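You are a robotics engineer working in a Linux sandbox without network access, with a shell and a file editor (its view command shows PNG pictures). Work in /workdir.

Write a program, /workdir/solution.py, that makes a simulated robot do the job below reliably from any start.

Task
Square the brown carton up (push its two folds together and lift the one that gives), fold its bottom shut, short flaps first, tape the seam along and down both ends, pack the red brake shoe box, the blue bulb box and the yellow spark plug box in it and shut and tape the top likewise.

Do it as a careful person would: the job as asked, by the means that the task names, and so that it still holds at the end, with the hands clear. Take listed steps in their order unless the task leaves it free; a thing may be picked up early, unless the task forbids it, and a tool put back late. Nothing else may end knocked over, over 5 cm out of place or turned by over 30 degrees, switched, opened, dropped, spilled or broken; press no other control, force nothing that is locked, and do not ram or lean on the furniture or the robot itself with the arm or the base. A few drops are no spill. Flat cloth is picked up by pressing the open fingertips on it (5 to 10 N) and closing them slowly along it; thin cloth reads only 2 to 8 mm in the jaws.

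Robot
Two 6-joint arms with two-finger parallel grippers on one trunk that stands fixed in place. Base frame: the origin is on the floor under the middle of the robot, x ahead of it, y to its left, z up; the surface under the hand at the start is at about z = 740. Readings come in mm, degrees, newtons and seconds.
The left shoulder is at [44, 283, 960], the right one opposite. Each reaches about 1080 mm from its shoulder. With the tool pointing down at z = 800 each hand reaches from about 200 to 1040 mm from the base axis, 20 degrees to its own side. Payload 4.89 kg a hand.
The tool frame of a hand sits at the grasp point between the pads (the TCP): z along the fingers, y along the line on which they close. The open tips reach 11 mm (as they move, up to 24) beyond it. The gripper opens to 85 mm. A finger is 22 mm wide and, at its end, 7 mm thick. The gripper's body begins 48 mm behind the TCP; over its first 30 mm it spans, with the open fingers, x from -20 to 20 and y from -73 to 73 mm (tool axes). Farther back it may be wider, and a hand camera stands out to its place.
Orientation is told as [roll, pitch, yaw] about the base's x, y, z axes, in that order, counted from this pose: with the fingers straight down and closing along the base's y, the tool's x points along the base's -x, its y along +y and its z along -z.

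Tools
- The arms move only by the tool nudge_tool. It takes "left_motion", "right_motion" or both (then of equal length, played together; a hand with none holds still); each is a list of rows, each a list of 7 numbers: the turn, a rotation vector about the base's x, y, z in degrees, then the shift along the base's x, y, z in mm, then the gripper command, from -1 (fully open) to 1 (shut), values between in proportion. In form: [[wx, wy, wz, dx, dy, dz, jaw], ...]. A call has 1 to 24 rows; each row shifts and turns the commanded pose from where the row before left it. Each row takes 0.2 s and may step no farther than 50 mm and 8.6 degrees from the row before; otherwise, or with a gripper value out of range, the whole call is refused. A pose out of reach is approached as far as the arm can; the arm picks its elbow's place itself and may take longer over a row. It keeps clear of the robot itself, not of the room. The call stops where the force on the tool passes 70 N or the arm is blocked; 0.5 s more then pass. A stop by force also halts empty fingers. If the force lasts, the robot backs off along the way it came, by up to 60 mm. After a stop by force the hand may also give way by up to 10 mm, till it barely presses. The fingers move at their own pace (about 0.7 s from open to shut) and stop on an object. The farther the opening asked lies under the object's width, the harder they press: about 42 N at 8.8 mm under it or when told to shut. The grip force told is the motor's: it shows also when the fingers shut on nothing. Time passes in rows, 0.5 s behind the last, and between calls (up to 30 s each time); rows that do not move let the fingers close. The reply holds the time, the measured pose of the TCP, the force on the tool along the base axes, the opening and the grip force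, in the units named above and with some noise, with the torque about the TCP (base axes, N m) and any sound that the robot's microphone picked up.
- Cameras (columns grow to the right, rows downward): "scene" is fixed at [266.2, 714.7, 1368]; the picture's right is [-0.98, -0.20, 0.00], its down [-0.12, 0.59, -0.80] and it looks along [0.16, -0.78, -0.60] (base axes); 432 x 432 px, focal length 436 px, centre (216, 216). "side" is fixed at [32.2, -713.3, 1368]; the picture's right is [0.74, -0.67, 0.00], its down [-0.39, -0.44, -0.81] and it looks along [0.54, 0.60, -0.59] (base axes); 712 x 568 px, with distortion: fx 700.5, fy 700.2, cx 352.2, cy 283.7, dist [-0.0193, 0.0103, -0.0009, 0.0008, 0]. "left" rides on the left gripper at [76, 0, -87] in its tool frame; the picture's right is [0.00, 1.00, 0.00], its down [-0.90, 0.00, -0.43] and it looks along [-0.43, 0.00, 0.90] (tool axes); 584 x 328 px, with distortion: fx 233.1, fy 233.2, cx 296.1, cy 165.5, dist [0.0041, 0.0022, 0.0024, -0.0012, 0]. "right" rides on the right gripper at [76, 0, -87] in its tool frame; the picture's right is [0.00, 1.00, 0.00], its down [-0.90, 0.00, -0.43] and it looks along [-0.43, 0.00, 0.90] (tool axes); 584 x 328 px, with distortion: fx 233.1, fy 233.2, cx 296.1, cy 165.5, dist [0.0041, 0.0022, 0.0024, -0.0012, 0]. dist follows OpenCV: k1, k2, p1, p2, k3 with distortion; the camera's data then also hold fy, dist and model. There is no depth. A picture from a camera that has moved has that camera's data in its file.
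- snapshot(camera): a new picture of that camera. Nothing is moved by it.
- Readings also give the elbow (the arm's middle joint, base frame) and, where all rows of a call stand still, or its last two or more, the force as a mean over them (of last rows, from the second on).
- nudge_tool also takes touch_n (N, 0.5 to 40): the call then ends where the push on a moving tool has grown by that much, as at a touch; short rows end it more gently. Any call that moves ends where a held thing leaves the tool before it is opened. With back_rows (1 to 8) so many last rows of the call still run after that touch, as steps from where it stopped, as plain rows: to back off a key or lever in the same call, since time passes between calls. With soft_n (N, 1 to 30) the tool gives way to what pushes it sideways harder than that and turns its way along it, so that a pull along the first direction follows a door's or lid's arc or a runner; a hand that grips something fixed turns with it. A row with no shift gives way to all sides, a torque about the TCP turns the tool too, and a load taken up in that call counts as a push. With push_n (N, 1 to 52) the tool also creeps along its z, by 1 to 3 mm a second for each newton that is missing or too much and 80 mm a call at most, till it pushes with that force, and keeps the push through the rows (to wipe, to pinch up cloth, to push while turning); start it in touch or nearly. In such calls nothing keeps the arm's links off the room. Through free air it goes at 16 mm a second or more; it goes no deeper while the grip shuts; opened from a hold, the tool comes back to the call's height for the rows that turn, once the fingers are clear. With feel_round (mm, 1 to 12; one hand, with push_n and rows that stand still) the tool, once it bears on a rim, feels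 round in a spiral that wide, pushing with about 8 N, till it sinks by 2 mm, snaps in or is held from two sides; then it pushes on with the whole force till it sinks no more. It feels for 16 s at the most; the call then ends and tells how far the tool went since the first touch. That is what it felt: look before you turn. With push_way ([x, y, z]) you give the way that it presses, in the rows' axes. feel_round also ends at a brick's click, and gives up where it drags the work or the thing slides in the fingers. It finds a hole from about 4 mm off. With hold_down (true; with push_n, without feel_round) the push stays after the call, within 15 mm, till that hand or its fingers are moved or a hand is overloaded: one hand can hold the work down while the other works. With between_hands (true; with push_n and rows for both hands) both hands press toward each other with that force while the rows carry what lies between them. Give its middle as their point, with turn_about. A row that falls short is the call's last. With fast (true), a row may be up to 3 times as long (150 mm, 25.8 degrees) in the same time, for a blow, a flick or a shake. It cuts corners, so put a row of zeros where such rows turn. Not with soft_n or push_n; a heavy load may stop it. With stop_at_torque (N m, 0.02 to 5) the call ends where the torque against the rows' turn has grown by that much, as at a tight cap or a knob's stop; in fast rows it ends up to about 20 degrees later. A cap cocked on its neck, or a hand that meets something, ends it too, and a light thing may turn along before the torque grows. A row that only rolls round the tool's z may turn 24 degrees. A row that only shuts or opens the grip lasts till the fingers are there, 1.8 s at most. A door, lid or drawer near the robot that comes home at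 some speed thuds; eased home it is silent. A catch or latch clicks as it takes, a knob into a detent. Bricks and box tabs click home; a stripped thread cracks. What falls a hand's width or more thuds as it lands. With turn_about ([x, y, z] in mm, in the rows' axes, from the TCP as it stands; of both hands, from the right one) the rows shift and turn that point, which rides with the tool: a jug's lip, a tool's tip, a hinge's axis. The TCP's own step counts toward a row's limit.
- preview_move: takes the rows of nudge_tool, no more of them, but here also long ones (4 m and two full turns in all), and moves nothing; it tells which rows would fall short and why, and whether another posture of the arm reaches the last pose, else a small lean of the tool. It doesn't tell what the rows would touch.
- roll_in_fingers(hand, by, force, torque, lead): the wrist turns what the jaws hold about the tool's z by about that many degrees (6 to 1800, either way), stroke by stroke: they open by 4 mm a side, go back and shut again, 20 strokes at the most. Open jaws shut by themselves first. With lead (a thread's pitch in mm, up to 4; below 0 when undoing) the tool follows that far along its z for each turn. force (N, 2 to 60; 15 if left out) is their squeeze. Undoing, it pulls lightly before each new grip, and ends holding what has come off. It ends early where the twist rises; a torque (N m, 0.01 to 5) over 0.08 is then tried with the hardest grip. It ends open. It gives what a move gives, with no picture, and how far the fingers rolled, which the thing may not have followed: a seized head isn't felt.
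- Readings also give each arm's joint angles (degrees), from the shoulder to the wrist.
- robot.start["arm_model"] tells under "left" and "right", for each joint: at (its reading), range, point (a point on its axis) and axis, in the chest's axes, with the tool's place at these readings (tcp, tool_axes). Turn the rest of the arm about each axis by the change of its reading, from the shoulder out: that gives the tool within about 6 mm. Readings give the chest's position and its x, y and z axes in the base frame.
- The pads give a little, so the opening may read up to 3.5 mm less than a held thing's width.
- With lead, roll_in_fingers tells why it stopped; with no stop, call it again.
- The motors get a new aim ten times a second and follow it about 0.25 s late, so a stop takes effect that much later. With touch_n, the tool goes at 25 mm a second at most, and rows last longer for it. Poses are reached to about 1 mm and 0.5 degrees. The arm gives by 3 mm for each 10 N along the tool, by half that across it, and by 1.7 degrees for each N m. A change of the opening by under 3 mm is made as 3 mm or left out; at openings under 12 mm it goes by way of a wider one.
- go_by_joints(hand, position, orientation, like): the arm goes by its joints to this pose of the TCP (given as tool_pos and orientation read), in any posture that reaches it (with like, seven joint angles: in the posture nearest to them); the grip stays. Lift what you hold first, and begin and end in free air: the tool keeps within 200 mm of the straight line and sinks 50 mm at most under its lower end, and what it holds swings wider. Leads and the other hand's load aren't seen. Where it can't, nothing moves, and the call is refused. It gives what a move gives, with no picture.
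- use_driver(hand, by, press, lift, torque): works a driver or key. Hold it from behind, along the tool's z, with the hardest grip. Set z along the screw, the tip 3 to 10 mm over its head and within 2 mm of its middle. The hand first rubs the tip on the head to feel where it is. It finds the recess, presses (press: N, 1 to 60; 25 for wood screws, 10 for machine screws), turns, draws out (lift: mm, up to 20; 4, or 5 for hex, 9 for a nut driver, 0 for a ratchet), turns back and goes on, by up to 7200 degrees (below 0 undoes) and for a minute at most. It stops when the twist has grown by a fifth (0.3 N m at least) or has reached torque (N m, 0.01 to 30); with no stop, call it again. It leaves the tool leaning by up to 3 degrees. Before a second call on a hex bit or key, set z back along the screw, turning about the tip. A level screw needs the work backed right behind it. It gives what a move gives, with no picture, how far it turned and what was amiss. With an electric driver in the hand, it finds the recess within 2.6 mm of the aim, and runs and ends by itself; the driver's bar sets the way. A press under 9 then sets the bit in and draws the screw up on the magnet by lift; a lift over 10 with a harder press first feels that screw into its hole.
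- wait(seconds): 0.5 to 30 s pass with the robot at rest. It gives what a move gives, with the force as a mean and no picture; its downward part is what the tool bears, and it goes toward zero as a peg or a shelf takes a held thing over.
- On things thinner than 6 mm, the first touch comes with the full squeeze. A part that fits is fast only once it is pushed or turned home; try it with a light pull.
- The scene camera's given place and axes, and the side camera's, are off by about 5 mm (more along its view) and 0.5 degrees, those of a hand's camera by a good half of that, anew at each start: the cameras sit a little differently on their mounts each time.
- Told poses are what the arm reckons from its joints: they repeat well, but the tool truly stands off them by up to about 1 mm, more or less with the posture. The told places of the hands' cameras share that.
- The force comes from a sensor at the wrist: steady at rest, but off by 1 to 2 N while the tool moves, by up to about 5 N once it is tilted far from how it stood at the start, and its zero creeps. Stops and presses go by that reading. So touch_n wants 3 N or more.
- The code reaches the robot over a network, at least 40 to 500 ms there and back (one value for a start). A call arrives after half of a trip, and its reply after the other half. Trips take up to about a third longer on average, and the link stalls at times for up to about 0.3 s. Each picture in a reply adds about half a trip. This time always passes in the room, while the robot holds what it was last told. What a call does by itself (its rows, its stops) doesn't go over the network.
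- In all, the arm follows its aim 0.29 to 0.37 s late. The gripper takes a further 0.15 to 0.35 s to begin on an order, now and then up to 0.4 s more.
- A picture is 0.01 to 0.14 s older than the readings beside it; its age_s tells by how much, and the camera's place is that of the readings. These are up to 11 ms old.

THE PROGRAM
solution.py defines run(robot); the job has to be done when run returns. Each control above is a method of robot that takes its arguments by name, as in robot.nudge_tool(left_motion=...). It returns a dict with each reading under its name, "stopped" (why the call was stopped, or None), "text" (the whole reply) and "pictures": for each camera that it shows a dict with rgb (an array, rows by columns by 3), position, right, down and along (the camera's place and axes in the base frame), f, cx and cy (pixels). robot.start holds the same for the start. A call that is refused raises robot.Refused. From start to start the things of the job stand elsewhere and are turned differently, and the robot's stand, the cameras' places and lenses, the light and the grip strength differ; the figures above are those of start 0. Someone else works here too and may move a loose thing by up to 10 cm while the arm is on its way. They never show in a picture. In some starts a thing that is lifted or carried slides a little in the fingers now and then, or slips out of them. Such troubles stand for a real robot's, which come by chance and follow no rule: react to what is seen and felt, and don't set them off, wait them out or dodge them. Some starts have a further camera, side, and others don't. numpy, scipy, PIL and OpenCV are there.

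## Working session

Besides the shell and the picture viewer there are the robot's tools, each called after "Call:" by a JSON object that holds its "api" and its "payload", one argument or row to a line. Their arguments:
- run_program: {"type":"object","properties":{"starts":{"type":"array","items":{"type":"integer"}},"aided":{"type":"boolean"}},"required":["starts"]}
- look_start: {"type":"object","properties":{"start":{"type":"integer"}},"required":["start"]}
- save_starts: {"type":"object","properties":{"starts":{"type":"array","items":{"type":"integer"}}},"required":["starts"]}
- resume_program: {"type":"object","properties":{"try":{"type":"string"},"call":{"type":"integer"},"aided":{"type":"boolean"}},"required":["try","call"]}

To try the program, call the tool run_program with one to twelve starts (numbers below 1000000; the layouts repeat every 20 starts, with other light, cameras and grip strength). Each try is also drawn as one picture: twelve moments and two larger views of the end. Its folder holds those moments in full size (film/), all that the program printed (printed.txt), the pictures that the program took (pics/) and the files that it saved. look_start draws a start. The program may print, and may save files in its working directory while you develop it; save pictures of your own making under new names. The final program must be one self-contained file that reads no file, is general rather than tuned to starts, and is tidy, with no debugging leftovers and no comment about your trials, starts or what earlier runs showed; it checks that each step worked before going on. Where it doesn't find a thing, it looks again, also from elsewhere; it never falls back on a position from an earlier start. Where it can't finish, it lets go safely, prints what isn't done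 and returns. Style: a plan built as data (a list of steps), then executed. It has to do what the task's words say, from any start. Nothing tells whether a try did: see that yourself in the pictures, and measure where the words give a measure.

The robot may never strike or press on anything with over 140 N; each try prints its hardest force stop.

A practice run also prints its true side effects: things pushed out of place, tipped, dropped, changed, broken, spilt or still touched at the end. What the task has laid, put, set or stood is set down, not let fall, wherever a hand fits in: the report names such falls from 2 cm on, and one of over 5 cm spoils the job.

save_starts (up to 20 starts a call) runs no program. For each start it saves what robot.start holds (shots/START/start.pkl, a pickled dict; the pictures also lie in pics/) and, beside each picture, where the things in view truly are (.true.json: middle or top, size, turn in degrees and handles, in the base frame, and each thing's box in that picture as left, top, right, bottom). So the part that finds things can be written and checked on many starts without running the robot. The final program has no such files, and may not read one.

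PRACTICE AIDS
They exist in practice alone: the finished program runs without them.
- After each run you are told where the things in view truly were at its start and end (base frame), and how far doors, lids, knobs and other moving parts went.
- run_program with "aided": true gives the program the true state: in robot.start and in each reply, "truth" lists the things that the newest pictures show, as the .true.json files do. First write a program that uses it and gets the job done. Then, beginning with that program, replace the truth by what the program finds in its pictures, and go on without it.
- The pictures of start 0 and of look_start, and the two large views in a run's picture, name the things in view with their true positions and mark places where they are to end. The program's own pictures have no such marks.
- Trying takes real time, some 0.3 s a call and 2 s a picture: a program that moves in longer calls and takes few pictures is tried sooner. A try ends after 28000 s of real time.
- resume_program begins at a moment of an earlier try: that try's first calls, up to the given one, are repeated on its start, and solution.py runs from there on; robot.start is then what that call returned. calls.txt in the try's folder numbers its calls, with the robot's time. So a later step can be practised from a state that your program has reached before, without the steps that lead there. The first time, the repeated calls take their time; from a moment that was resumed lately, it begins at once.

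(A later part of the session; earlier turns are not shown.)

```bash
cd /workdir; cat dev/core.py dev/motion.py
```

```text
import itertools

import cv2
import numpy as np
from scipy import ndimage, optimize
from scipy.spatial.transform import Rotation

X, Y, Z = np.eye(3)
HANDS = ('left', 'right')
OTHER = {'left': 'right', 'right': 'left'}
TABLE = 740.0


# ---------------------------------------------------------------- geometry

def vec(*v):
    return np.array(v, float)


def unit(v):
    v = np.asarray(v, float)
    return v / np.linalg.norm(v, axis=-1, keepdims=True)


def sind(a):
    return np.sin(np.radians(a))


def cosd(a):
    return np.cos(np.radians(a))


def wrap(a, mid=0.0, period=360.0):
    return (a - mid + period / 2) % period - period / 2 + mid


def heading(a):
    return vec(cosd(a), sind(a), 0)


def cross(a, b):
    return a[..., [1, 2, 0]] * b[..., [2, 0, 1]] - a[..., [2, 0, 1]] * b[..., [1, 2, 0]]


def rot(axis, degrees):
    x, y, z = unit(axis)
    K = np.array([[0, -z, y], [z, 0, -x], [-y, x, 0]])
    return np.eye(3) + sind(degrees) * K + (1 - cosd(degrees)) * K @ K


def pose(p=(0, 0, 0), R=np.eye(3)):
    T = np.eye(4)
    T[:3, :3], T[:3, 3] = R, p
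    return T


def flat_pose(x, y, yaw, z=TABLE):
    """A level pose, or an array of them."""
    T = np.tile(np.eye(4), np.shape(yaw) + (1, 1))
    T[..., 0, 0] = T[..., 1, 1] = cosd(yaw)
    T[..., 1, 0], T[..., 0, 1] = sind(yaw), -sind(yaw)
    T[..., 0, 3], T[..., 1, 3], T[..., 2, 3] = x, y, z
    return T


def aim(p, z, x):
    """The pose at p with its z along z and its x as near as can be to x."""
    z = unit(z)
    x = unit(x - z * (x @ z))
    return pose(p, np.column_stack([x, cross(z, x), z]))


def shifted(T, d):
    return pose(T[:3, 3] + d, T[:3, :3])


def place(T, points):
    """Points given in the frame T (or in each of an array of frames), in the outer frame."""
    points = np.asarray(points, float)
    return points @ np.swapaxes(T[..., :3, :3], -1, -2) + (T[..., None, :3, 3] if T.ndim > 2 else T[:3, 3])


def inv(T):
    return np.linalg.inv(T)


def turn_between(A, B):
    return Rotation.from_matrix(B[:3, :3] @ A[:3, :3].T).as_rotvec(degrees=True)


def blend(A, B, t):
    R = Rotation.from_rotvec(turn_between(A, B) * t, degrees=True).as_matrix()
    return pose(A[:3, 3] + (B[:3, 3] - A[:3, 3]) * t, R @ A[:3, :3])


def apart(A, B):
    """Distance in mm and angle in degrees between two poses."""
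    return np.linalg.norm(A[:3, 3] - B[:3, 3]), np.linalg.norm(turn_between(A, B))


def yaw_of(T):
    return np.degrees(np.arctan2(T[..., 1, 0], T[..., 0, 0]))


def slide(A, B, t):
    """The level pose a fraction t of the way from A to B; B may be an array of poses."""
    x, y = np.moveaxis(A[:2, 3] + t * (B[..., :2, 3] - A[:2, 3]), -1, 0)
    return flat_pose(x, y, yaw_of(A) + t * wrap(yaw_of(B) - yaw_of(A)))


# ---------------------------------------------------------------- the arms

SHOULDER = vec(60, -420, 960)
UPPER_ARM, FOREARM, SIDE_STEP, WRIST, HAND = 425.0, 392.0, 134.0, 100.0, 242.0
JOINT_RANGE = np.array([[-160, 160], [-88, 105], [14, 158], [-60, 266], [16, 150], [-170, 170]], float)
MIRROR = np.diag([1.0, -1.0, 1.0, 1.0])


def joints_for(hand, T):
    """Joint angles (elbow up) for an array of tool poses; nan where out of reach."""
    T = MIRROR @ T @ MIRROR if hand == 'left' else np.asarray(T)
    x, z = T[..., :3, 0], T[..., :3, 2]
    w = T[..., :3, 3] - HAND * z - SHOULDER
    with np.errstate(invalid='ignore', divide='ignore'):
        q1 = np.arctan2(w[..., 1], w[..., 0]) - np.arcsin(SIDE_STEP / np.hypot(w[..., 0], w[..., 1]))
        out = np.stack([np.cos(q1), np.sin(q1), 0 * q1], -1)
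        side = cross(Z, out)
        q5 = np.arccos((z * side).sum(-1))
        d = unit(cross(z, side))
        far, high = ((w - WRIST * d) * out).sum(-1), (w - WRIST * d)[..., 2]
        q3 = np.arccos((far ** 2 + high ** 2 - UPPER_ARM ** 2 - FOREARM ** 2) / (2 * UPPER_ARM * FOREARM))
        q2 = np.arctan2(far, high) - np.arctan2(FOREARM * np.sin(q3), UPPER_ARM + FOREARM * np.cos(q3))
        q4 = q2 + q3 + np.arctan2(d[..., 2], (d * out).sum(-1))
        q6 = np.arctan2((cross(x, d) * z).sum(-1), -(d * x).sum(-1))
    return wrap(np.degrees(np.stack([q1, q2, q3, q4, q5, q6], -1)), JOINT_RANGE.mean(1))


def skeleton(hand, q):
    """The tool poses and the link spheres (centres, radii) for an array of joint angles."""
    q1, q2, q3, q4, q5, q6 = np.radians(q).T[:, :, None]
    out = np.cos(q1) * X + np.sin(q1) * Y
    side = cross(Z, out)
    elbow = SHOULDER + UPPER_ARM * (np.sin(q2) * out + np.cos(q2) * Z)
    wrist = elbow + FOREARM * (np.sin(q2 + q3) * out + np.cos(q2 + q3) * Z)
    d = np.cos(q2 + q3 - q4) * out - np.sin(q2 + q3 - q4) * Z
    z = np.cos(q5) * side + np.sin(q5) * cross(side, d)
    x = -np.cos(q6) * d - np.sin(q6) * cross(z, d)
    knee = wrist + SIDE_STEP * side
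    hub = knee + WRIST * d
    T = np.tile(np.eye(4), (len(q), 1, 1))
    T[:, :3] = np.stack([x, cross(z, x), z, hub + HAND * z], -1)
    foot = SHOULDER + 0 * out
    links = [(foot - 100 * Z, foot + 20 * Z, 66, 2), (foot + 138 * side, elbow + 138 * side, 62, 7),
             (elbow + 175 * side + (foot - elbow) / 28, elbow, 72, 1),
             (elbow + 70 * side, elbow + 20 * side, 60, 2), (elbow + 7 * side, wrist + 7 * side, 46, 8),
             (wrist - 8 * side, knee, 43, 4), (knee - 18 * d, hub, 43, 3), (hub - 16 * z, hub + 135 * z, 43, 5)]
    centres = np.stack([a + (b - a) * t for a, b, _, n in links for t in np.linspace(0, 1, n)], 1)
    radii = np.concatenate([[r] * n for _, _, r, n in links])
    if hand == 'left':
        return MIRROR @ T @ MIRROR, centres * vec(1, -1, 1), radii
    return T, centres, radii


def tip_length(width):
    """How far the fingertips reach beyond the TCP at an opening."""
    return np.sqrt(56.8 ** 2 - (width / 2 - 5.44) ** 2) - 32.2


def hand_spheres(width):
    """Rows of x, y, z, radius in the tool frame: palm, camera, cable box, knuckles and fingers."""
    tip = tip_length(width)
    side = [(24, -82, 22), (45 + width / 9, -74, 20), (width / 2 + 17, tip - 52, 18),
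            (width / 2 + 5, tip - 28, 11), (width / 2 + 4, tip - 9, 9)]
    return np.array([(0, 0, -68, 22), (86, 0, -98, 20), (54, 0, -114, 15), (-42, 0, -101, 25)]
                    + [(0, s * y, z, r) for y, z, r in side for s in (-1, 1)], float)


class Block:
    """A box-shaped obstacle: the pose of its middle and its half sizes."""

    def __init__(self, T, half):
        self.T, self.half = T, np.asarray(half, float)

    def distance(self, points):
        d = np.abs((points - self.T[:3, 3]) @ self.T[:3, :3]) - self.half
        return np.linalg.norm(np.maximum(d, 0), axis=-1) + np.minimum(d.max(-1), 0)


TRUNK = {'plate': Block(pose((25, 0, 700)), (140, 572, 97)),
         'mast': Block(pose((-87, 0, 1150)), (32, 32, 360)),
         'head': Block(pose((-40, 0, 1520)), (60, 125, 60))}


def arm_spheres(hand, q, extra):
    """Link spheres followed by the spheres `extra`, which ride on the tool."""
    T, centres, radii = skeleton(hand, q)
    return np.concatenate([centres, place(T, extra[:, :3])], 1), np.concatenate([radii, extra[:, 3]])


def gap(a, b):
    """The least gap between two sets of spheres, for each moment."""
    squares = (a[0] ** 2).sum(-1)[:, :, None] + (b[0] ** 2).sum(-1)[:, None] - 2 * a[0] @ b[0].transpose(0, 2, 1)
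    return (np.sqrt(np.abs(squares)) - a[1][:, None] - b[1]).min((1, 2))


def clearances(hand, q, extra, blocks):
    """For each row of joint angles, the room in mm to each block, to the arm itself and to the joints' stops."""
    centres, radii = arm_spheres(hand, q, extra)
    room = {name: (b.distance(centres[:, 3:]) - radii[3:]).min(1) for name, b in {**TRUNK, **blocks}.items()}

    def part(first, last=None):
        return centres[:, first:last], radii[first:last]

    room['itself'] = np.minimum(gap(part(0, 8), part(20)), gap(part(10, 20), part(30))) + 12
    room['joints'] = 8 * np.minimum(q - JOINT_RANGE[:, 0], JOINT_RANGE[:, 1] - q).min(1)
    return {name: np.nan_to_num(r, nan=-999.0) for name, r in room.items()}


def least_room(tasks, blocks):
    """`tasks` gives for one hand or both an array of poses [choice, moment] and the spheres that ride on the
    tool. Returns the least clearance of each choice."""
    rooms, bodies = [], []
    for hand, (poses, extra) in tasks.items():
        q = joints_for(hand, poses.reshape(-1, 4, 4))
        rooms += clearances(hand, q, extra, blocks).values()
        bodies.append(arm_spheres(hand, q, extra))
    if len(bodies) == 2:
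        rooms.append(np.nan_to_num(gap(*bodies), nan=-999.0))
    return np.min(rooms, 0).reshape(poses.shape[:-2]).min(-1)


# ---------------------------------------------------------------- moving

class Trouble(Exception):
    """A step did not work out."""


JOINT_SWEEP = vec(1.6, 1.6, 1.2, 0.8, 0.8, 0.5)
DOWN = np.diag([-1.0, 1.0, -1.0])
SHUT, WIDE, FINGER = 0.0, 85.0, 22.0
NO_LOAD = np.zeros((0, 4))
REST = {'left': pose((400, 330, 1150), DOWN), 'right': pose((400, -520, 1150), DOWN)}


class Arms:
    """The two arms: their commanded poses, their readings, and moves that keep clear of the known things."""

    def __init__(self, robot):
        self.robot, self.read = robot, dict(robot.start)
        self.aim = {h: self.pose(h) for h in HANDS}
        self.jaw = {h: SHUT if self.read[h + '_finger_force'] > 10 else min(self.width(h), WIDE) for h in HANDS}
        self.load = {h: NO_LOAD for h in HANDS}
        self.blocks = {'table': Block(pose((700, 0, TABLE - 100)), (540, 1200, 100))}
        self.random = np.random.default_rng(0)
        self.sounds = ''

    def note(self, reply):
        self.read.update(reply)
        self.sounds += str(reply.get('heard') or '')

    def pose(self, hand):
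        R = Rotation.from_euler('xyz', self.read[hand + '_orientation'], degrees=True).as_matrix()
        return pose(self.read[hand + '_tool_pos'], R @ DOWN)

    def force(self, hand):
        return np.array(self.read[hand + '_wrist_force'], float)

    def torque(self, hand):
        return np.array(self.read[hand + '_wrist_torque'], float)

    def width(self, hand):
        return self.read[hand + '_grip_width']

    def wait(self, seconds=0.5):
        self.note(self.robot.wait(seconds=seconds))

    def run(self, paths, step=45.0, turn=8.0, **options):
        """Play the hands' lists of poses together. False if the robot stopped early."""
        paths = {h: [p] if np.ndim(p) == 2 else list(p) for h, p in paths.items()}
        at, moments = {h: self.aim[h] for h in paths}, []
        for goals in zip(*paths.values()):
            goals = dict(zip(paths, goals))
            n = int(max(np.ceil(np.max(np.divide(apart(at[h], goals[h]), (step, turn))) - 1e-6) for h in paths))
            n = max(n, 1)
            moments += [{h: blend(at[h], goals[h], (i + 1) / n) for h in paths} for i in range(n)]
            at = goals
        while moments:
            rows = {h: [] for h in paths}
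            for moment in moments[:24]:
                for h, T in moment.items():
                    row = [*turn_between(self.aim[h], T), *(T - self.aim[h])[:3, 3], 1 - 2 * self.jaw[h] / WIDE]
                    rows[h].append([float(x) for x in row])
                    self.aim[h] = T
            self.note(self.robot.nudge_tool(**{h + '_motion': r for h, r in rows.items()}, **options))
            if 'out of reach' in self.read['text']:
                self.read['stopped'] = self.read['stopped'] or 'a pose was out of reach'
            stopped = self.read['stopped']
            if not stopped:
                moments = moments[24:]
                continue
            self.aim = {h: self.pose(h) for h in HANDS}
            if 'held thing' not in stopped or any(len(self.load[h]) for h in paths):
                return False
            # Empty fingers have merely parted from what they were pushing: go on from here.
            done = np.argmin([sum(sum(apart(self.aim[h], m[h])) for h in paths) for m in moments[:24]])
            return self.run({h: [m[h] for m in moments[done:]] for h in paths}, step, turn, **options)
        return True

    def move(self, paths, **options):
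        if not self.run(paths, **options):
            raise Trouble('a move was stopped: ' + self.read['stopped'])

    def shift(self, hand, d, **options):
        self.move({hand: shifted(self.aim[hand], d)}, **options)

    def touch(self, hand, goal, newtons=4.0, step=4.0):
        """Go toward a pose till something is felt. Returns the distance that was left to go."""
        self.run({hand: goal}, step=step, touch_n=newtons)
        return apart(self.aim[hand], goal)[0]

    def hold_down(self, hand, newtons):
        """Press straight down, and keep pressing till the hand is moved again."""
        self.move({hand: [self.aim[hand]] * 8}, push_n=newtons, push_way=[0, 0, -1], hold_down=True)
        self.aim[hand] = self.pose(hand)

    def grip(self, hand, width):
        self.jaw[hand] = width
        self.move({hand: self.aim[hand]})

    def spheres(self, hand):
        return np.vstack([hand_spheres(min(max(self.jaw[hand], self.width(hand)), WIDE)), self.load[hand]])

    def between_arms(self, hand, q):
        """The gap between one arm at these joint angles and the other where it is."""
        other = OTHER[hand]
        still = arm_spheres(other, joints_for(other, self.aim[other][None]), self.spheres(other))
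        return np.nan_to_num(gap(arm_spheres(hand, q, self.spheres(hand)), still), nan=999.0)

    def room(self, hand, q):
        return np.array([*clearances(hand, q, self.spheres(hand), self.blocks).values(), self.between_arms(hand, q)])

    def easiest(self, hand, choices):
        """The index of the list of poses with room enough whose first is the least way off."""
        choices = np.array(choices)
        room = least_room({hand: (choices, self.spheres(hand))}, self.blocks)
        way = np.abs(joints_for(hand, choices[:, 0]) - joints_for(hand, self.aim[hand][None])) @ JOINT_SWEEP
        if room.max() < 0:
            raise Trouble('the %s hand cannot get there' % hand)
        return int(np.nanargmax(10 * np.minimum(room, 40) - way))

    def go(self, goals):
        """Take the hands to their poses one after the other; an arm that is in the way goes to rest first."""
        def free(hand):
            return self.between_arms(hand, joints_for(hand, goals[hand][None]))[0]

        for hand in sorted(goals, key=free, reverse=True):
            if free(hand) < 12:
                self.travel(OTHER[hand], REST[OTHER[hand]])
            self.travel(hand, goals[hand])

    def travel(self, hand, goal, margin=30.0):
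        """Take a hand to a pose along a way that keeps clear of everything known."""
        ends = joints_for(hand, np.array([self.aim[hand], goal]))
        if not (np.abs(ends[1] - JOINT_RANGE.mean(1)) <= np.ptp(JOINT_RANGE, axis=1) / 2).all():
            raise Trouble('a pose is out of reach of the %s hand' % hand)
        at_ends = self.room(hand, ends) - 4

        def line(a, b, fine):
            return np.linspace(a, b, int(np.abs((b - a) * JOINT_SWEEP).max() / fine) + 2)

        def free(a, b):
            q = line(a, b, 3.0)
            away = np.abs(q[:, None] - ends).max(-1).T
            need = np.minimum(margin, (at_ends[:, :, None] + 0.8 * away).min(1))
            return (self.room(hand, q) >= need).all()

        way = self.find_way(hand, ends, free)
        for a, b in zip(way, way[1:]):
            self.move({hand: self.thin(skeleton(hand, line(a, b, 1.0))[0]) + [goal] * 2 * (b is way[-1])})
        # Rows are steps from a commanded pose, so what the arm stands off in free air is taken out here.
        if np.max(np.divide(apart(self.pose(hand), goal), (1.0, 0.4))) > 1:
            self.aim[hand] = self.pose(hand)
            self.move({hand: [goal] * 2})

    def find_way(self, hand, ends, free):
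        """Corners of a free way in joint space: straight, over the top, or by two growing trees."""
        start, goal = ends
        lifted = [joints_for(hand, np.array([shifted(T, up * Z) for T in skeleton(hand, ends)[0]]))
                  for up in (70, 150, 250)]
        ways = [[start, goal]] + [[start, *q[part], goal] for q in lifted if not np.isnan(q).any()
                                  for part in ([0], [1], [0, 1])]
        for way in ways:
            if all(free(a, b) for a, b in zip(way, way[1:])):
                return way
        trees = [[[start]], [[goal]]]
        for i in range(1500):
            grown, other = trees[i % 2], trees[1 - i % 2]
            target = start + (goal - start) * self.random.random() + self.random.normal(0, 20 + i / 40, 6)
            branch = min(grown, key=lambda b: np.linalg.norm(b[-1] - target))
            tip = branch[-1] + (target - branch[-1]) * min(1, 25 / np.linalg.norm(target - branch[-1]))
            if not free(branch[-1], tip):
                continue
            grown.append(branch + [tip])
            nearest = min(other, key=lambda b: np.linalg.norm(b[-1] - tip))
            if free(nearest[-1], tip):
                way = (grown[-1] + nearest[::-1])[::-1 if i % 2 else 1]
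                short = [0]
                while short[-1] < len(way) - 1:
                    k = short[-1]
                    short.append(next(j for j in range(len(way) - 1, k, -1) if j == k + 1 or free(way[k], way[j])))
                return [way[k] for k in short]
        raise Trouble('no free way for the %s hand' % hand)

    @staticmethod
    def thin(poses):
        """As few of these closely spaced poses as one row each allows."""
        kept = [poses[0]]
        for T, following in zip(poses[1:], poses[2:]):
            distance, angle = apart(kept[-1], following)
            if distance > 44 or angle > 7.9:
                kept.append(T)
        return kept[1:] + [poses[-1]]
```

```bash
cd /workdir; cat dev/sight.py dev/places.py dev/aid2.py
```

```text
# ---------------------------------------------------------------- seeing

# Hues as (log red/green, log blue/green), counted from the table's own hue in the same camera.
HUES = {'table': (0, 0), 'card': (0.41, -0.17), 'wood': (0.31, -0.04), 'tape': (0.62, -0.5), 'red': (1.0, 0.09),
        'blue': (-0.1, 0.5), 'yellow': (0.36, -0.7), 'grey': (0.22, 0.15)}
# What a pixel of each hue counts for inside the outline of a part; hues that are not named count against it.
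PAINTS = {'card': {'card': 1, 'tape': 1, 'wood': 0, 'grey': 0},
          'open card': {'card': 1, 'tape': 1, 'wood': 0, 'grey': 0, 'red': 0, 'blue': 0, 'yellow': 0, 'white': 0},
          'wood': {'wood': 1, 'card': 0, 'red': 0.5, 'blue': 0.5, 'yellow': 0.5, 'white': 0.5, 'grey': 0},
          'paper': {'white': 1, 'card': 0.3, 'wood': 0.3, 'tape': 0.3, 'grey': -0.2},
          'handle': {'red': 1, 'grey': 0},
          'roll': {'tape': 1, 'card': 0.2, 'red': 0.2, 'grey': 0},
          **{hue: {hue: 1, 'white': 0.7, 'grey': 0.2, 'tape': 0, 'card': -0.4, 'wood': -0.7} for hue in ('red', 'blue', 'yellow')}}


def cuboid(xs, ys, zs):
    return np.array([(x, y, z) for x in xs for y in ys for z in zs], float)


def centred(size):
    return cuboid(*np.outer(size, (-0.5, 0.5)))


def drum(x, y, radius, zs):
    return np.array([(x + radius * cosd(a), y + radius * sind(a), z) for a in range(0, 360, 15) for z in zs])


def log_colours(rgb):
    red, green, blue = np.log(cv2.GaussianBlur(rgb.astype(np.float32), (0, 0), 0.6) + 6).transpose(2, 0, 1)
    return np.dstack([red - green, blue - green, green])


def table_colour(rgb):
    colours = log_colours(rgb).reshape(-1, 3)
    colours = colours[colours[:, 2] > np.percentile(colours[:, 2], 25)]
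    return np.median(colours[colours[:, 0] <= np.percentile(colours[:, 0], 35)], 0)


class Picture:
    """One picture, with each pixel sorted into a hue. `mount` corrects the camera's told pose."""

    def __init__(self, data, table, mount):
        self.told = pose(data['position'], np.column_stack([data['right'], data['down'], data['along']]))
        self.mount = mount
        self.K = vec((data['f'], 0, data['cx'] - 0.5), (0, data.get('fy', data['f']), data['cy'] - 0.5), (0, 0, 1))
        self.size = data['rgb'].shape[1::-1]
        maps = cv2.initUndistortRectifyMap(self.K, vec(*data.get('dist', [0] * 5)), None, self.K, self.size, cv2.CV_32F)
        self.rgb = cv2.remap(np.ascontiguousarray(data['rgb']), *maps, cv2.INTER_CUBIC, borderMode=cv2.BORDER_REPLICATE)
        colours = log_colours(self.rgb) - table
        self.light = colours[..., 2]
        far = np.array([np.hypot(colours[..., 0] - a, colours[..., 1] - b) for a, b in HUES.values()])
        share = np.exp((far.min(0) - far) / 0.025)
        self.hues = dict(zip(HUES, np.float32(share / share.sum(0))))
        pale = self.light + np.clip(3 * (HUES['wood'][0] - colours[..., 0]), 0, 0.3)
        white = np.float32(np.clip((pale - 0.36) / 0.15, 0, 1))
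        self.hues['white'] = white * (self.hues['grey'] + self.hues['wood'])
        self.hues.update({hue: self.hues[hue] * (1 - white) for hue in ('grey', 'wood')})
        self.weights = {}

    def project(self, points):
        T = self.told @ self.mount
        p = (points - T[:3, 3]) @ T[:3, :3] @ self.K.T
        return p[..., :2] / np.maximum(p[..., 2:], 8)

    def rays(self, pixels):
        T = self.told @ self.mount
        return T[:3, 3], unit(np.column_stack([pixels, np.ones(len(pixels))]) @ inv(self.K).T @ T[:3, :3].T)

    def on_level(self, pixels, z):
        """Where the rays through these pixels meet the height z."""
        eye, rays = self.rays(pixels)
        return eye + rays * (z - eye[2]) / np.minimum(rays[:, 2:], -0.05)

    def sample(self, image, points, outside=0.0):
        uv = self.project(points)
        return ndimage.map_coordinates(image, [uv[..., 1], uv[..., 0]], order=1, cval=outside)

    def weight(self, paint):
        if paint not in self.weights:
            weight = sum(PAINTS[paint].get(hue, -1) * share for hue, share in self.hues.items())
            self.weights[paint] = cv2.morphologyEx(weight, cv2.MORPH_CLOSE, np.ones((5, 5), np.uint8))
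        return self.weights[paint]

    def match(self, parts):
        """The summed weight and the number of the pixels that the painted convex parts would cover."""
        outlines = [self.project(points) for _, points in parts]
        corners = np.vstack(outlines)
        low, high = np.clip([corners.min(0), corners.max(0) + 2], 0, self.size).astype(int)
        if (high <= low).any():
            return 0.0, 0
        paints = list(dict(parts))
        canvas = np.zeros((high - low)[::-1], np.uint8)
        for (paint, _), outline in zip(parts, outlines):
            hull = cv2.convexHull(np.clip((outline - low) * 16, -1e5, 1e5).round().astype(np.int32))
            cv2.fillConvexPoly(canvas, hull, paints.index(paint) + 1, shift=4)
        window = np.s_[low[1]:high[1], low[0]:high[0]]
        total = sum((self.weight(paint)[window] * (canvas == i + 1)).sum() for i, paint in enumerate(paints))
        return float(total), cv2.countNonZero(canvas)

    def patches(self, hue, z, least, most):
        """Flat poses, lengthwise, of the patches of a hue whose area at the height z is within limits."""
        mask = cv2.morphologyEx(np.uint8(self.hues[hue] > 0.5), cv2.MORPH_OPEN, np.ones((3, 3), np.uint8))
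        found = []
        for outline in cv2.findContours(mask, cv2.RETR_EXTERNAL, cv2.CHAIN_APPROX_SIMPLE)[0]:
            points = self.on_level(outline[:, 0], z)[:, :2].astype(np.float32)
            if least < cv2.contourArea(points) < most:
                (x, y), (w, h), angle = cv2.minAreaRect(points)
                found.append(flat_pose(x, y, angle + 90 * (h > w)))
        return found


def moved(T, parts):
    return [(paint, place(T, points)) for paint, points in parts]


def agreement(pictures, parts):
    """The summed weight under the parts in all pictures, and its mean for each pixel."""
    total, count = np.sum([p.match(parts) for p in pictures], 0)
    return total, total / max(count, 150)


def climb(score, steps, rounds=(1, 0.25)):
    """The numbers, starting from zeros, that make `score` greatest."""
    best = np.zeros(len(steps))
    for scale in rounds:
        simplex = best + np.vstack([0 * best, np.diag(steps) * scale])
        best = optimize.minimize(lambda p: -score(p), best, method='Nelder-Mead',
                                 options={'initial_simplex': simplex, 'xatol': scale, 'fatol': np.inf}).x
    return best


def fit(pictures, parts, seeds, reach=25.0):
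    """The pose, slid and turned from one of the seeds, at which the parts match the pictures best, and its agreement."""
    def refine(T, rounds):
        def at(p):
            return T @ flat_pose(*p, z=0)
        return at(climb(lambda p: agreement(pictures, moved(at(p), parts))[0], (reach, reach, 8), rounds))

    def best_of(poses, n):
        return sorted(poses, key=lambda T: -agreement(pictures, moved(T, parts))[0])[:n]

    if not seeds:
        return None, 0.0, 0.0
    T = refine(best_of([refine(T, (1,)) for T in best_of(seeds, 4)], 1)[0], (0.3, 0.1))
    return T, *agreement(pictures, moved(T, parts))


def spun(seeds, step):
    return [T @ pose(R=rot(Z, a)) for T in seeds for a in np.arange(0, 360, step)]


def calibrate(pictures, mounts):
    """Correct the cameras' mounts so that the rays to the same spots in different pictures meet."""
    sift, matcher = cv2.SIFT_create(1200, contrastThreshold=0.012, enable_precise_upscale=True), cv2.BFMatcher()
    spots = [sift.detectAndCompute(cv2.cvtColor(p.rgb, cv2.COLOR_RGB2GRAY), None) for p in pictures]

    def meeting(a, on_a, b, on_b):
        (eye_a, ray_a), (eye_b, ray_b) = a.rays(on_a), b.rays(on_b)
        normal = cross(ray_a, ray_b)
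        spread = np.linalg.norm(normal, axis=1) + 1e-9
        far = (cross(eye_b - eye_a, ray_b) * normal).sum(1) / spread ** 2
        return normal @ (eye_b - eye_a) / spread / far * a.K[0, 0], eye_a[2] + far * ray_a[:, 2], spread

    pairs = []
    for (a, (at_a, of_a)), (b, (at_b, of_b)) in itertools.combinations(zip(pictures, spots), 2):
        good = [m for m, n in matcher.knnMatch(of_a, of_b, k=2) if m.distance < 0.75 * n.distance]
        on_a = np.reshape([at_a[m.queryIdx].pt for m in good], (-1, 2))
        on_b = np.reshape([at_b[m.trainIdx].pt for m in good], (-1, 2))
        miss, height, spread = meeting(a, on_a, b, on_b)
        keep = (np.abs(miss) < 10) & (height > TABLE - 40) & (height < TABLE + 280) & (spread > 0.15)
        pairs.append((a, on_a[keep], b, on_b[keep]))

    def misses(p):
        for mount, q in zip(mounts, p.reshape(-1, 6)):
            mount[:] = pose(q[:3], Rotation.from_rotvec(q[3:] / 10, degrees=True).as_matrix())
        return np.concatenate([meeting(*pair)[0] for pair in pairs] + [p / 8])

    rough = optimize.least_squares(misses, np.zeros(6 * len(mounts)), loss='soft_l1', f_scale=0.4).x
    misses(optimize.least_squares(misses, rough, loss='cauchy', f_scale=0.6).x)


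def view(eye, target, side):
    """The tool pose that shows a target clear of the fingers, with the camera at `eye` and on the hand's `side`."""
    return aim(eye, np.subtract(target, eye), side) @ inv(pose((76, 0, -87), rot(Y, -10)))


# ---------------------------------------------------------------- choosing where to work

ENOUGH = 40.0


def pair_room(poses, hands, widths, blocks):
    """The least clearance of each choice in an array of poses [choice, moment, hand]."""
    return least_room({h: (poses[:, :, i], hand_spheres(w)) for i, (h, w) in enumerate(zip(hands, widths))}, blocks)


def best_place(choices, tests, cost):
    """The choice with the most room under all tests, less its cost; each test sees only those still in the race."""
    room = np.full(len(choices), ENOUGH)
    for test in tests:
        keep = room >= min(np.sort(room)[-160:][0], 0)
        choices, room, cost = choices[keep], room[keep], cost[keep]
        room = np.minimum(room, test(choices))
    best = np.argmax(room - cost)
    return choices[best], room[best], room[best] - cost[best]


def grid(ground, ys, yaws):
    return flat_pose(*cuboid(ground.front + np.arange(110, 340, 18), ys, yaws).T)


def lifting_place(flat, goal, angle):
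    """The carton slides from where it lies to its goal while it is lifted."""
    return slide(flat, goal, np.interp(angle, (15, 60), (0, 1)))


def lifting_hands(flat, goal, angles, mirrored):
    hands = np.array([squaring_hands(a) for a in angles])
    places = np.stack([lifting_place(flat, goal, a) for a in angles], -3)
    return places[..., None, :, :] @ (MIRROR @ hands @ MIRROR if mirrored else hands)


def carrying_hands(start, goal, roll, quarter, tilt, folds, fractions):
    """Hand poses [moment, hand] that carry the clamped carton just over the table and roll it by `quarter`."""
    hands = [clamp_hands(middle_height(roll + quarter * t, folds) + 15, tilt + quarter * t, -8) for t in fractions]
    return np.stack([slide(start, goal, t) for t in fractions], -3)[..., None, :, :] @ np.array(hands)


def carrying_room(start, goal, roll, quarter, tilt, folds, blocks):
    """Clearance for carrying the carton to each of the goals, and for the hands' ways in and out."""
    path = carrying_hands(start, goal, roll, quarter, tilt, folds, np.linspace(0, 1, 4))
    ends = [F[..., None, :, :] @ clamp_hover(middle_height(roll + q, folds), tilt + q)
            for F, q in ((start + 0 * goal, 0), (goal, quarter))]
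    return pair_room(np.concatenate([path, np.stack(ends, 1)], 1), HANDS, (70, 70), blocks)


def clamp_hover(height, tilt):
    return backed(clamp_hands(height, tilt, 38), 30)


def squaring_place(flat, ground, blocks):
    """Where to square and turn the carton; whether the left hand lifts it."""
    def leaning_carton(choices):
        rooms = []
        for angle in (28, 38, 48, 60, 90, 137):
            section = [(u + d * cosd(angle), d * sind(angle)) for u in np.linspace(-124, 124, 7) for d in (0,)]
            section += [(u + d * cosd(angle), d * sind(angle)) for u in (-124, 124) for d in (45, 90, 130, 170)]
            points = place(lifting_place(flat, choices, angle),
                           [(u, v, z) for u, z in section for v in np.linspace(-136, 136, 5)])
            rooms.append(np.min([blocks[name].distance(points) for name in blocks if name != 'table'], (0, 2)))
        return np.min(rooms, 0) + 15

    def turning(choices):
        tubes = [clamp_hands(height, tilt, gap_mm) for height, tilt in ((88, 30), (54, 30), (175, -15), (88, -60))
                 for gap_mm in (-8, 45)]
        level = choices @ pose(R=rot(Z, 180 * mirrored))
        return pair_room(level[:, None, None] @ np.array(tubes), HANDS, (70, 70), blocks)

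    def lifting(choices):
        hands, high = HANDS[::-1] if mirrored else HANDS, {n: b for n, b in blocks.items() if n != 'table'}
        both = pair_room(lifting_hands(flat, choices, (30, 42, 54, 70, 94), mirrored), hands, (60, 50), high)
        alone = lifting_hands(flat, choices, (115, 137), mirrored)[:, :, 1]
        return np.minimum(both + 10, least_room({hands[1]: (alone, hand_spheres(50))}, high))

    found = []
    for mirrored in (False, True):
        choices = grid(ground, np.arange(-340, 20, 18), np.arange(-90, -55, 10) + 180 * mirrored)
        turn = np.abs(wrap(yaw_of(choices) - yaw_of(flat)))
        if turn.min() < 100:
            cost = 0.02 * np.linalg.norm(choices[:, :2, 3] - flat[:2, 3], axis=1) + 0.06 * turn
            tests = [lambda c: ground.room_for(c, cuboid((-124, 0, 134), (-136, 0, 136), (0,)), 30),
                     leaning_carton, turning, lifting]
            found.append((*best_place(choices, tests, cost), mirrored))
    goal, room, _, mirrored = max(found, key=lambda f: f[2])
    return goal, mirrored, room


def folding_room(places, end, kind, hands, blocks):
    moments = [shifted_all(flap_hands(kind, 0, 20), 70 * Z)] + [flap_hands(kind, a) for a in (0, PUSHED_TO[end, kind])]
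    return pair_room((places @ pose(RIM_HEIGHT[end] * Z))[:, None, None] @ np.array(moments), hands, (50, 50), blocks)


def shifted_all(poses, d):
    return pose(d) @ poses


def taping_room(places, end, blocks):
    def on(run, i):
        return (*run[i], run[3])

    first, second = holding_hand(*FIRST_HOLD)[0], holding_hand(*SECOND_HOLD)[0]
    moments = [(shifted(first, 70 * Z), GUN_ARRIVES), (first, on(FIRST_END, 0)), (first, (-AT_END - 9, 28, 5)),
               (first, on(SEAM, 0)), (shifted(first, 25 * Z), (FIRST_HOLD_UNTIL, ON_SEAM, SEAM[3])),
               (shifted(second, 50 * Z), on(SEAM, 1)), (second, on(SECOND_END, 1)), (second, GUN_LEAVES)]
    rims = (places @ pose(RIM_HEIGHT[end] * Z))[:, None]
    with_gun = np.vstack([hand_spheres(HANDLE_WIDTH), riding(GUN_SPHERES, GUN_GRIP)])
    return least_room({'left': (rims @ np.array([m[0] for m in moments]), hand_spheres(WIDE)),
                       'right': (rims @ np.array([gun_at(*m[1]) for m in moments]) @ GUN_GRIP, with_gun)}, blocks)


def packing_hands(hue, size, way):
    """Tool poses over the carton's place: above it, inside its flaps, over the box's spot, and on it."""
    down = packed_pose(hue, size, way) @ box_grip(hue, size)
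    inside = pose((0.6 * down[0, 3], -22 * down[1, 0], down[2, 3] + 48), packed_level(hue, way))
    return np.array([shifted(inside, 160 * Z), inside, shifted(down, 42 * Z), down])


def packed_level(hue, way):
    return (flat_pose(0, 0, yaw_of(packed_pose(hue, BOX_SIZES[hue], way))) @ pose(R=DOWN))[:3, :3]


def packing_room(places, way, blocks):
    moments = np.concatenate([packing_hands(hue, size, way)[[0, 3]] for hue, size in BOX_SIZES.items()])
    high = {name: b for name, b in blocks.items() if name != 'table'}
    return least_room({'left': (places[:, None] @ moments, hand_spheres(56))}, high)


def closing_place(turning, ground, blocks):
    """Where the carton is to stand for folding, taping and packing."""
    def folding(choices):
        return np.min([np.max([folding_room(choices, end, kind, hands, blocks) for hands in (HANDS, HANDS[::-1])], 0)
                       for end in (BOTTOM, TOP) for kind in (SHORT_FLAPS, LONG_FLAPS)], 0)

    def carrying(choices):
        return np.max([carrying_room(turning, choices, 0, 0, tilt, shut, blocks) for tilt in (-40, -20, 0, 20)], 0)

    shut = np.zeros((2, 2, 2))
    shut[BOTTOM] = 90
    choices = grid(ground, np.arange(-380, -60, 18), np.arange(-128, -95, 8))
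    tests = [lambda c: ground.room_for(c, outline_of(carton_parts(0, shut)), 10),
             lambda c: taping_room(c, BOTTOM, blocks), lambda c: taping_room(c, TOP, blocks), folding,
             lambda c: np.max([packing_room(c, way, blocks) for way in range(4)], 0), carrying]
    cost = 0.01 * np.linalg.norm(choices[:, :2, 3] - turning[:2, 3], axis=1)
    return best_place(choices, tests, cost)[:2]


# ---------------------------------------------------------------- practice only
import base64, json, pickle, sys, time, traceback, zlib
def r1(v,n=1): return np.round(v,n).tolist()
class Counting:
    def __init__(s,robot,n): s.r,s.n,s.start,s.Refused=robot,n,robot.start,robot.Refused
    def __getattr__(s,k):
        def call(**a):
            s.n+=1; return getattr(s.r,k)(**a)
        return call
NAMES={'carton':'brown carton','tape gun':'red tape gun','red box':'red brake shoe box','blue box':'blue bulb box','yellow box':'yellow spark plug box'}
class Dev(Job):
    verbose=0
    def __init__(s,robot,n=0):
        super().__init__(Counting(robot,n)); s.T={}; s.seen=[]; s.take(robot.start); s.keep=True
    def take(s,r):
        L=r.get('truth') or []
        for t in L: s.T[t['name'].replace('brown carton ','')]=t
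        s.seen=[t['name'].replace('brown carton ','') for t in L]
    def snapshot(s,c,name=None):
        r=s.robot.snapshot(camera=c); s.take(r); pic=r['pictures'][c]; name=name or 'c%03d%s'%(s.robot.n,c[0])
        if s.keep:
            cv2.imwrite(name+'.png',pic['rgb'][:,:,::-1])
            json.dump({**{k:(v.tolist() if isinstance(v,np.ndarray) else v) for k,v in pic.items() if k!='rgb'},'truth':r.get('truth'),'hand':c,'tint':r1(s.tints.get(c,0),4),'mount':r1(s.mounts.get(c,0),6),
                   'read':{k:v for k,v in s.read.items() if k.startswith(('left_','right_'))}},open(name+'.json','w'))
        return pic
    def say(s,*a): print('[%d %.0fs]'%(s.robot.n,s.read['t']),*a)
    def state(s,tag,cam=None):
        s.snapshot(cam or ('side' if 'side' in s.robot.start['pictures'] or s.side else 'scene'),tag); c=s.T.get('brown carton',{})
        s.say(tag,c.get('centre'),c.get('yaw'),c.get('tilt'),'' if 'brown carton' in s.seen else 'old',' '.join(''.join(w[0] for w in n.split())+str(round(t['now'])) for n,t in sorted(s.T.items(),key=lambda x:x[0][::-1]) if 'now' in t and n in s.seen))
    side=False
    def run(s,paths,*a,**k):
        ok=super().run(paths,*a,**k)
        e={h:r1(apart(s.aim[h],s.pose(h))) for h in paths}
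        if max(max(d[0]/14,d[1]/6) for d in e.values())>1 or s.verbose>2 or (not ok and 'touch_n' not in k):
            s.say('   OFF',e,{h:r1(s.read[h+'_joint angles'],0) for h in paths},s.read['stopped'])
        return ok
    def squeeze(s,*a):
        f=super().squeeze(*a); s.say('squeeze',r1(f)); return f
    def carry(s,goal,q,t):
        s.say('carry',xy(s.carton.place),s.carton.roll,'->',xy(goal),q,t); super().carry(goal,q,t)
    def check_gun(s):
        r=super().check_gun(); o=''
        if 'red tape gun' in s.seen:
            t=s.T['red tape gun']; P=place(inv(s.pose('right')),[t['centre'],t['handles'][0]])
            model=lambda p:pose(GUN_GRIP[:3,3]+(p[1],0,p[2]),rot(Y,p[0])@GUN_GRIP[:3,:3])
            o=r1(optimize.least_squares(lambda p:(place(inv(model(p)),[(93.3,17.2,0),(0,0,0)])-P).ravel(),[0,0,0]).x)
        s.say('gun in hand',r1(r[0]),r1(r[1],2),'true',o,'w',s.width('right')); return r
    def roll(s,rim,*a):
        s.rim=rim; log=[]
        for p in super().roll(rim,*a):
            log.append(r1((inv(rim)@s.pose('right')@inv(s.hold)@pose(ROLLER))[:3,3],0)); yield p
        s.say('rolled',log[0],log[-1],s.sounds.count('rip')); s.rim=None
        if s.verbose: s.state('r%d'%s.robot.n)
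    rim=None
    def hold_flaps(s,rim,hold,*a):
        super().hold_flaps(rim,hold,*a); T=holding_hand(*hold)[0]; s.say('held',r1((inv(rim)@s.pose('left')-T)[:3,3]))
        if s.verbose: s.state('h%d'%s.robot.n)
    def check_box(s,box):
        r=super().check_box(box); t=s.T[NAMES[box.name]] if s.T else None
        s.say('box in hand',r1(s.slid[0]),r1(s.slid[1],2),'w',s.width('left'),t and ('true',r1(place(box_grip(box.hue,box.size)@inv(s.pose('left')),t['centre'])),t['tilt'])); return r
    def note(s,reply):
        super().note(reply)
        if s.rim is not None and s.verbose>1: s.say('  roller',r1((inv(s.rim)@s.pose('right')@inv(s.hold)@pose(ROLLER))[:3,3]),'F',r1(s.force('right')@s.rim[:3,:3]),'L',r1(s.force('left')@s.rim[:3,:3]),reply.get('heard'))
        elif reply.get('heard') and s.rim is None: s.say('heard',reply['heard'])
    def save(s,k):
        d={a:v for a,v in s.__dict__.items() if a not in('robot','read','random','T','seen','keep','verbose')}
        def plain(v):
            if isinstance(v,(Thing,Block,Ground)): return ('obj',type(v).__name__,id(v),{a:(np.float16(b) if a=='free' else plain(b)) for a,b in v.__dict__.items()})
            if isinstance(v,dict): return {a:plain(b) for a,b in v.items()}
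            return v
        open('state%s.txt'%k,'w').write('%d %s'%(s.robot.n,base64.b64encode(zlib.compress(pickle.dumps(plain(d)))).decode()))
    def restore(s,text):
        n,blob=text.split(); s.robot.n=int(n); made={}
        def real(v):
            if isinstance(v,tuple) and len(v)==4 and isinstance(v[0],str) and v[0]=='obj':
                if v[2] not in made:
                    made[v[2]]=o=object.__new__(globals()[v[1]]); o.__dict__.update({a:(np.float64(b) if a=='free' else real(b)) for a,b in v[3].items()})
                return made[v[2]]
            if isinstance(v,dict): return {a:real(b) for a,b in v.items()}
            return v
        s.__dict__.update(real(pickle.loads(zlib.decompress(base64.b64decode(blob))))); s.side=True
xy=lambda T:(round(T[0,3]),round(T[1,3]),round(float(yaw_of(T))))
JOB=[None]
_fit=Thing.best_fit
def best_fit(t,pictures,within):
    T,total,q=_fit(t,pictures,within); s=JOB[0]; n=NAMES.get(t.name); o=''
    if T is not None and n in s.T:
        u=s.T[n]; c=place(T,(93.3,17.2,0)) if t is s.gun else T[:3,3]; d=c[:2]-u['centre'][:2]
        if t is s.carton and t.roll is not None and 'inside' in s.T:
            W=[s.T[w]['centre'] for w in('left wall','right wall') if w in s.seen]
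            d=c[:2]-np.mean(W,0)[:2] if len(W)==2 else d*np.nan
        o='err %s %.1f'%(r1(d),wrap(yaw_of(T)-u['yaw'],0,180))
    s.say('  fit',t.name,xy(T) if T is not None else None,'q%.2f'%q,'n%d'%total,o); return T,total,q
Thing.best_fit=best_fit
def begin(robot):
    JOB[0]=job=Dev(robot)
    if STATE: job.restore(STATE)
    return job
def steps(job,first,last=None,states=True):
    for k,(name,step,*args) in list(enumerate(PLAN))[first:last]:
        t0=time.time(); job.say('==',k,name)
        try: step(job,*args)
        except Trouble as e:
            job.say('TROUBLE',e); job.state('trouble'); return False
        if states: job.state('s%d'%k)
        job.save(k+1)
    return True
```

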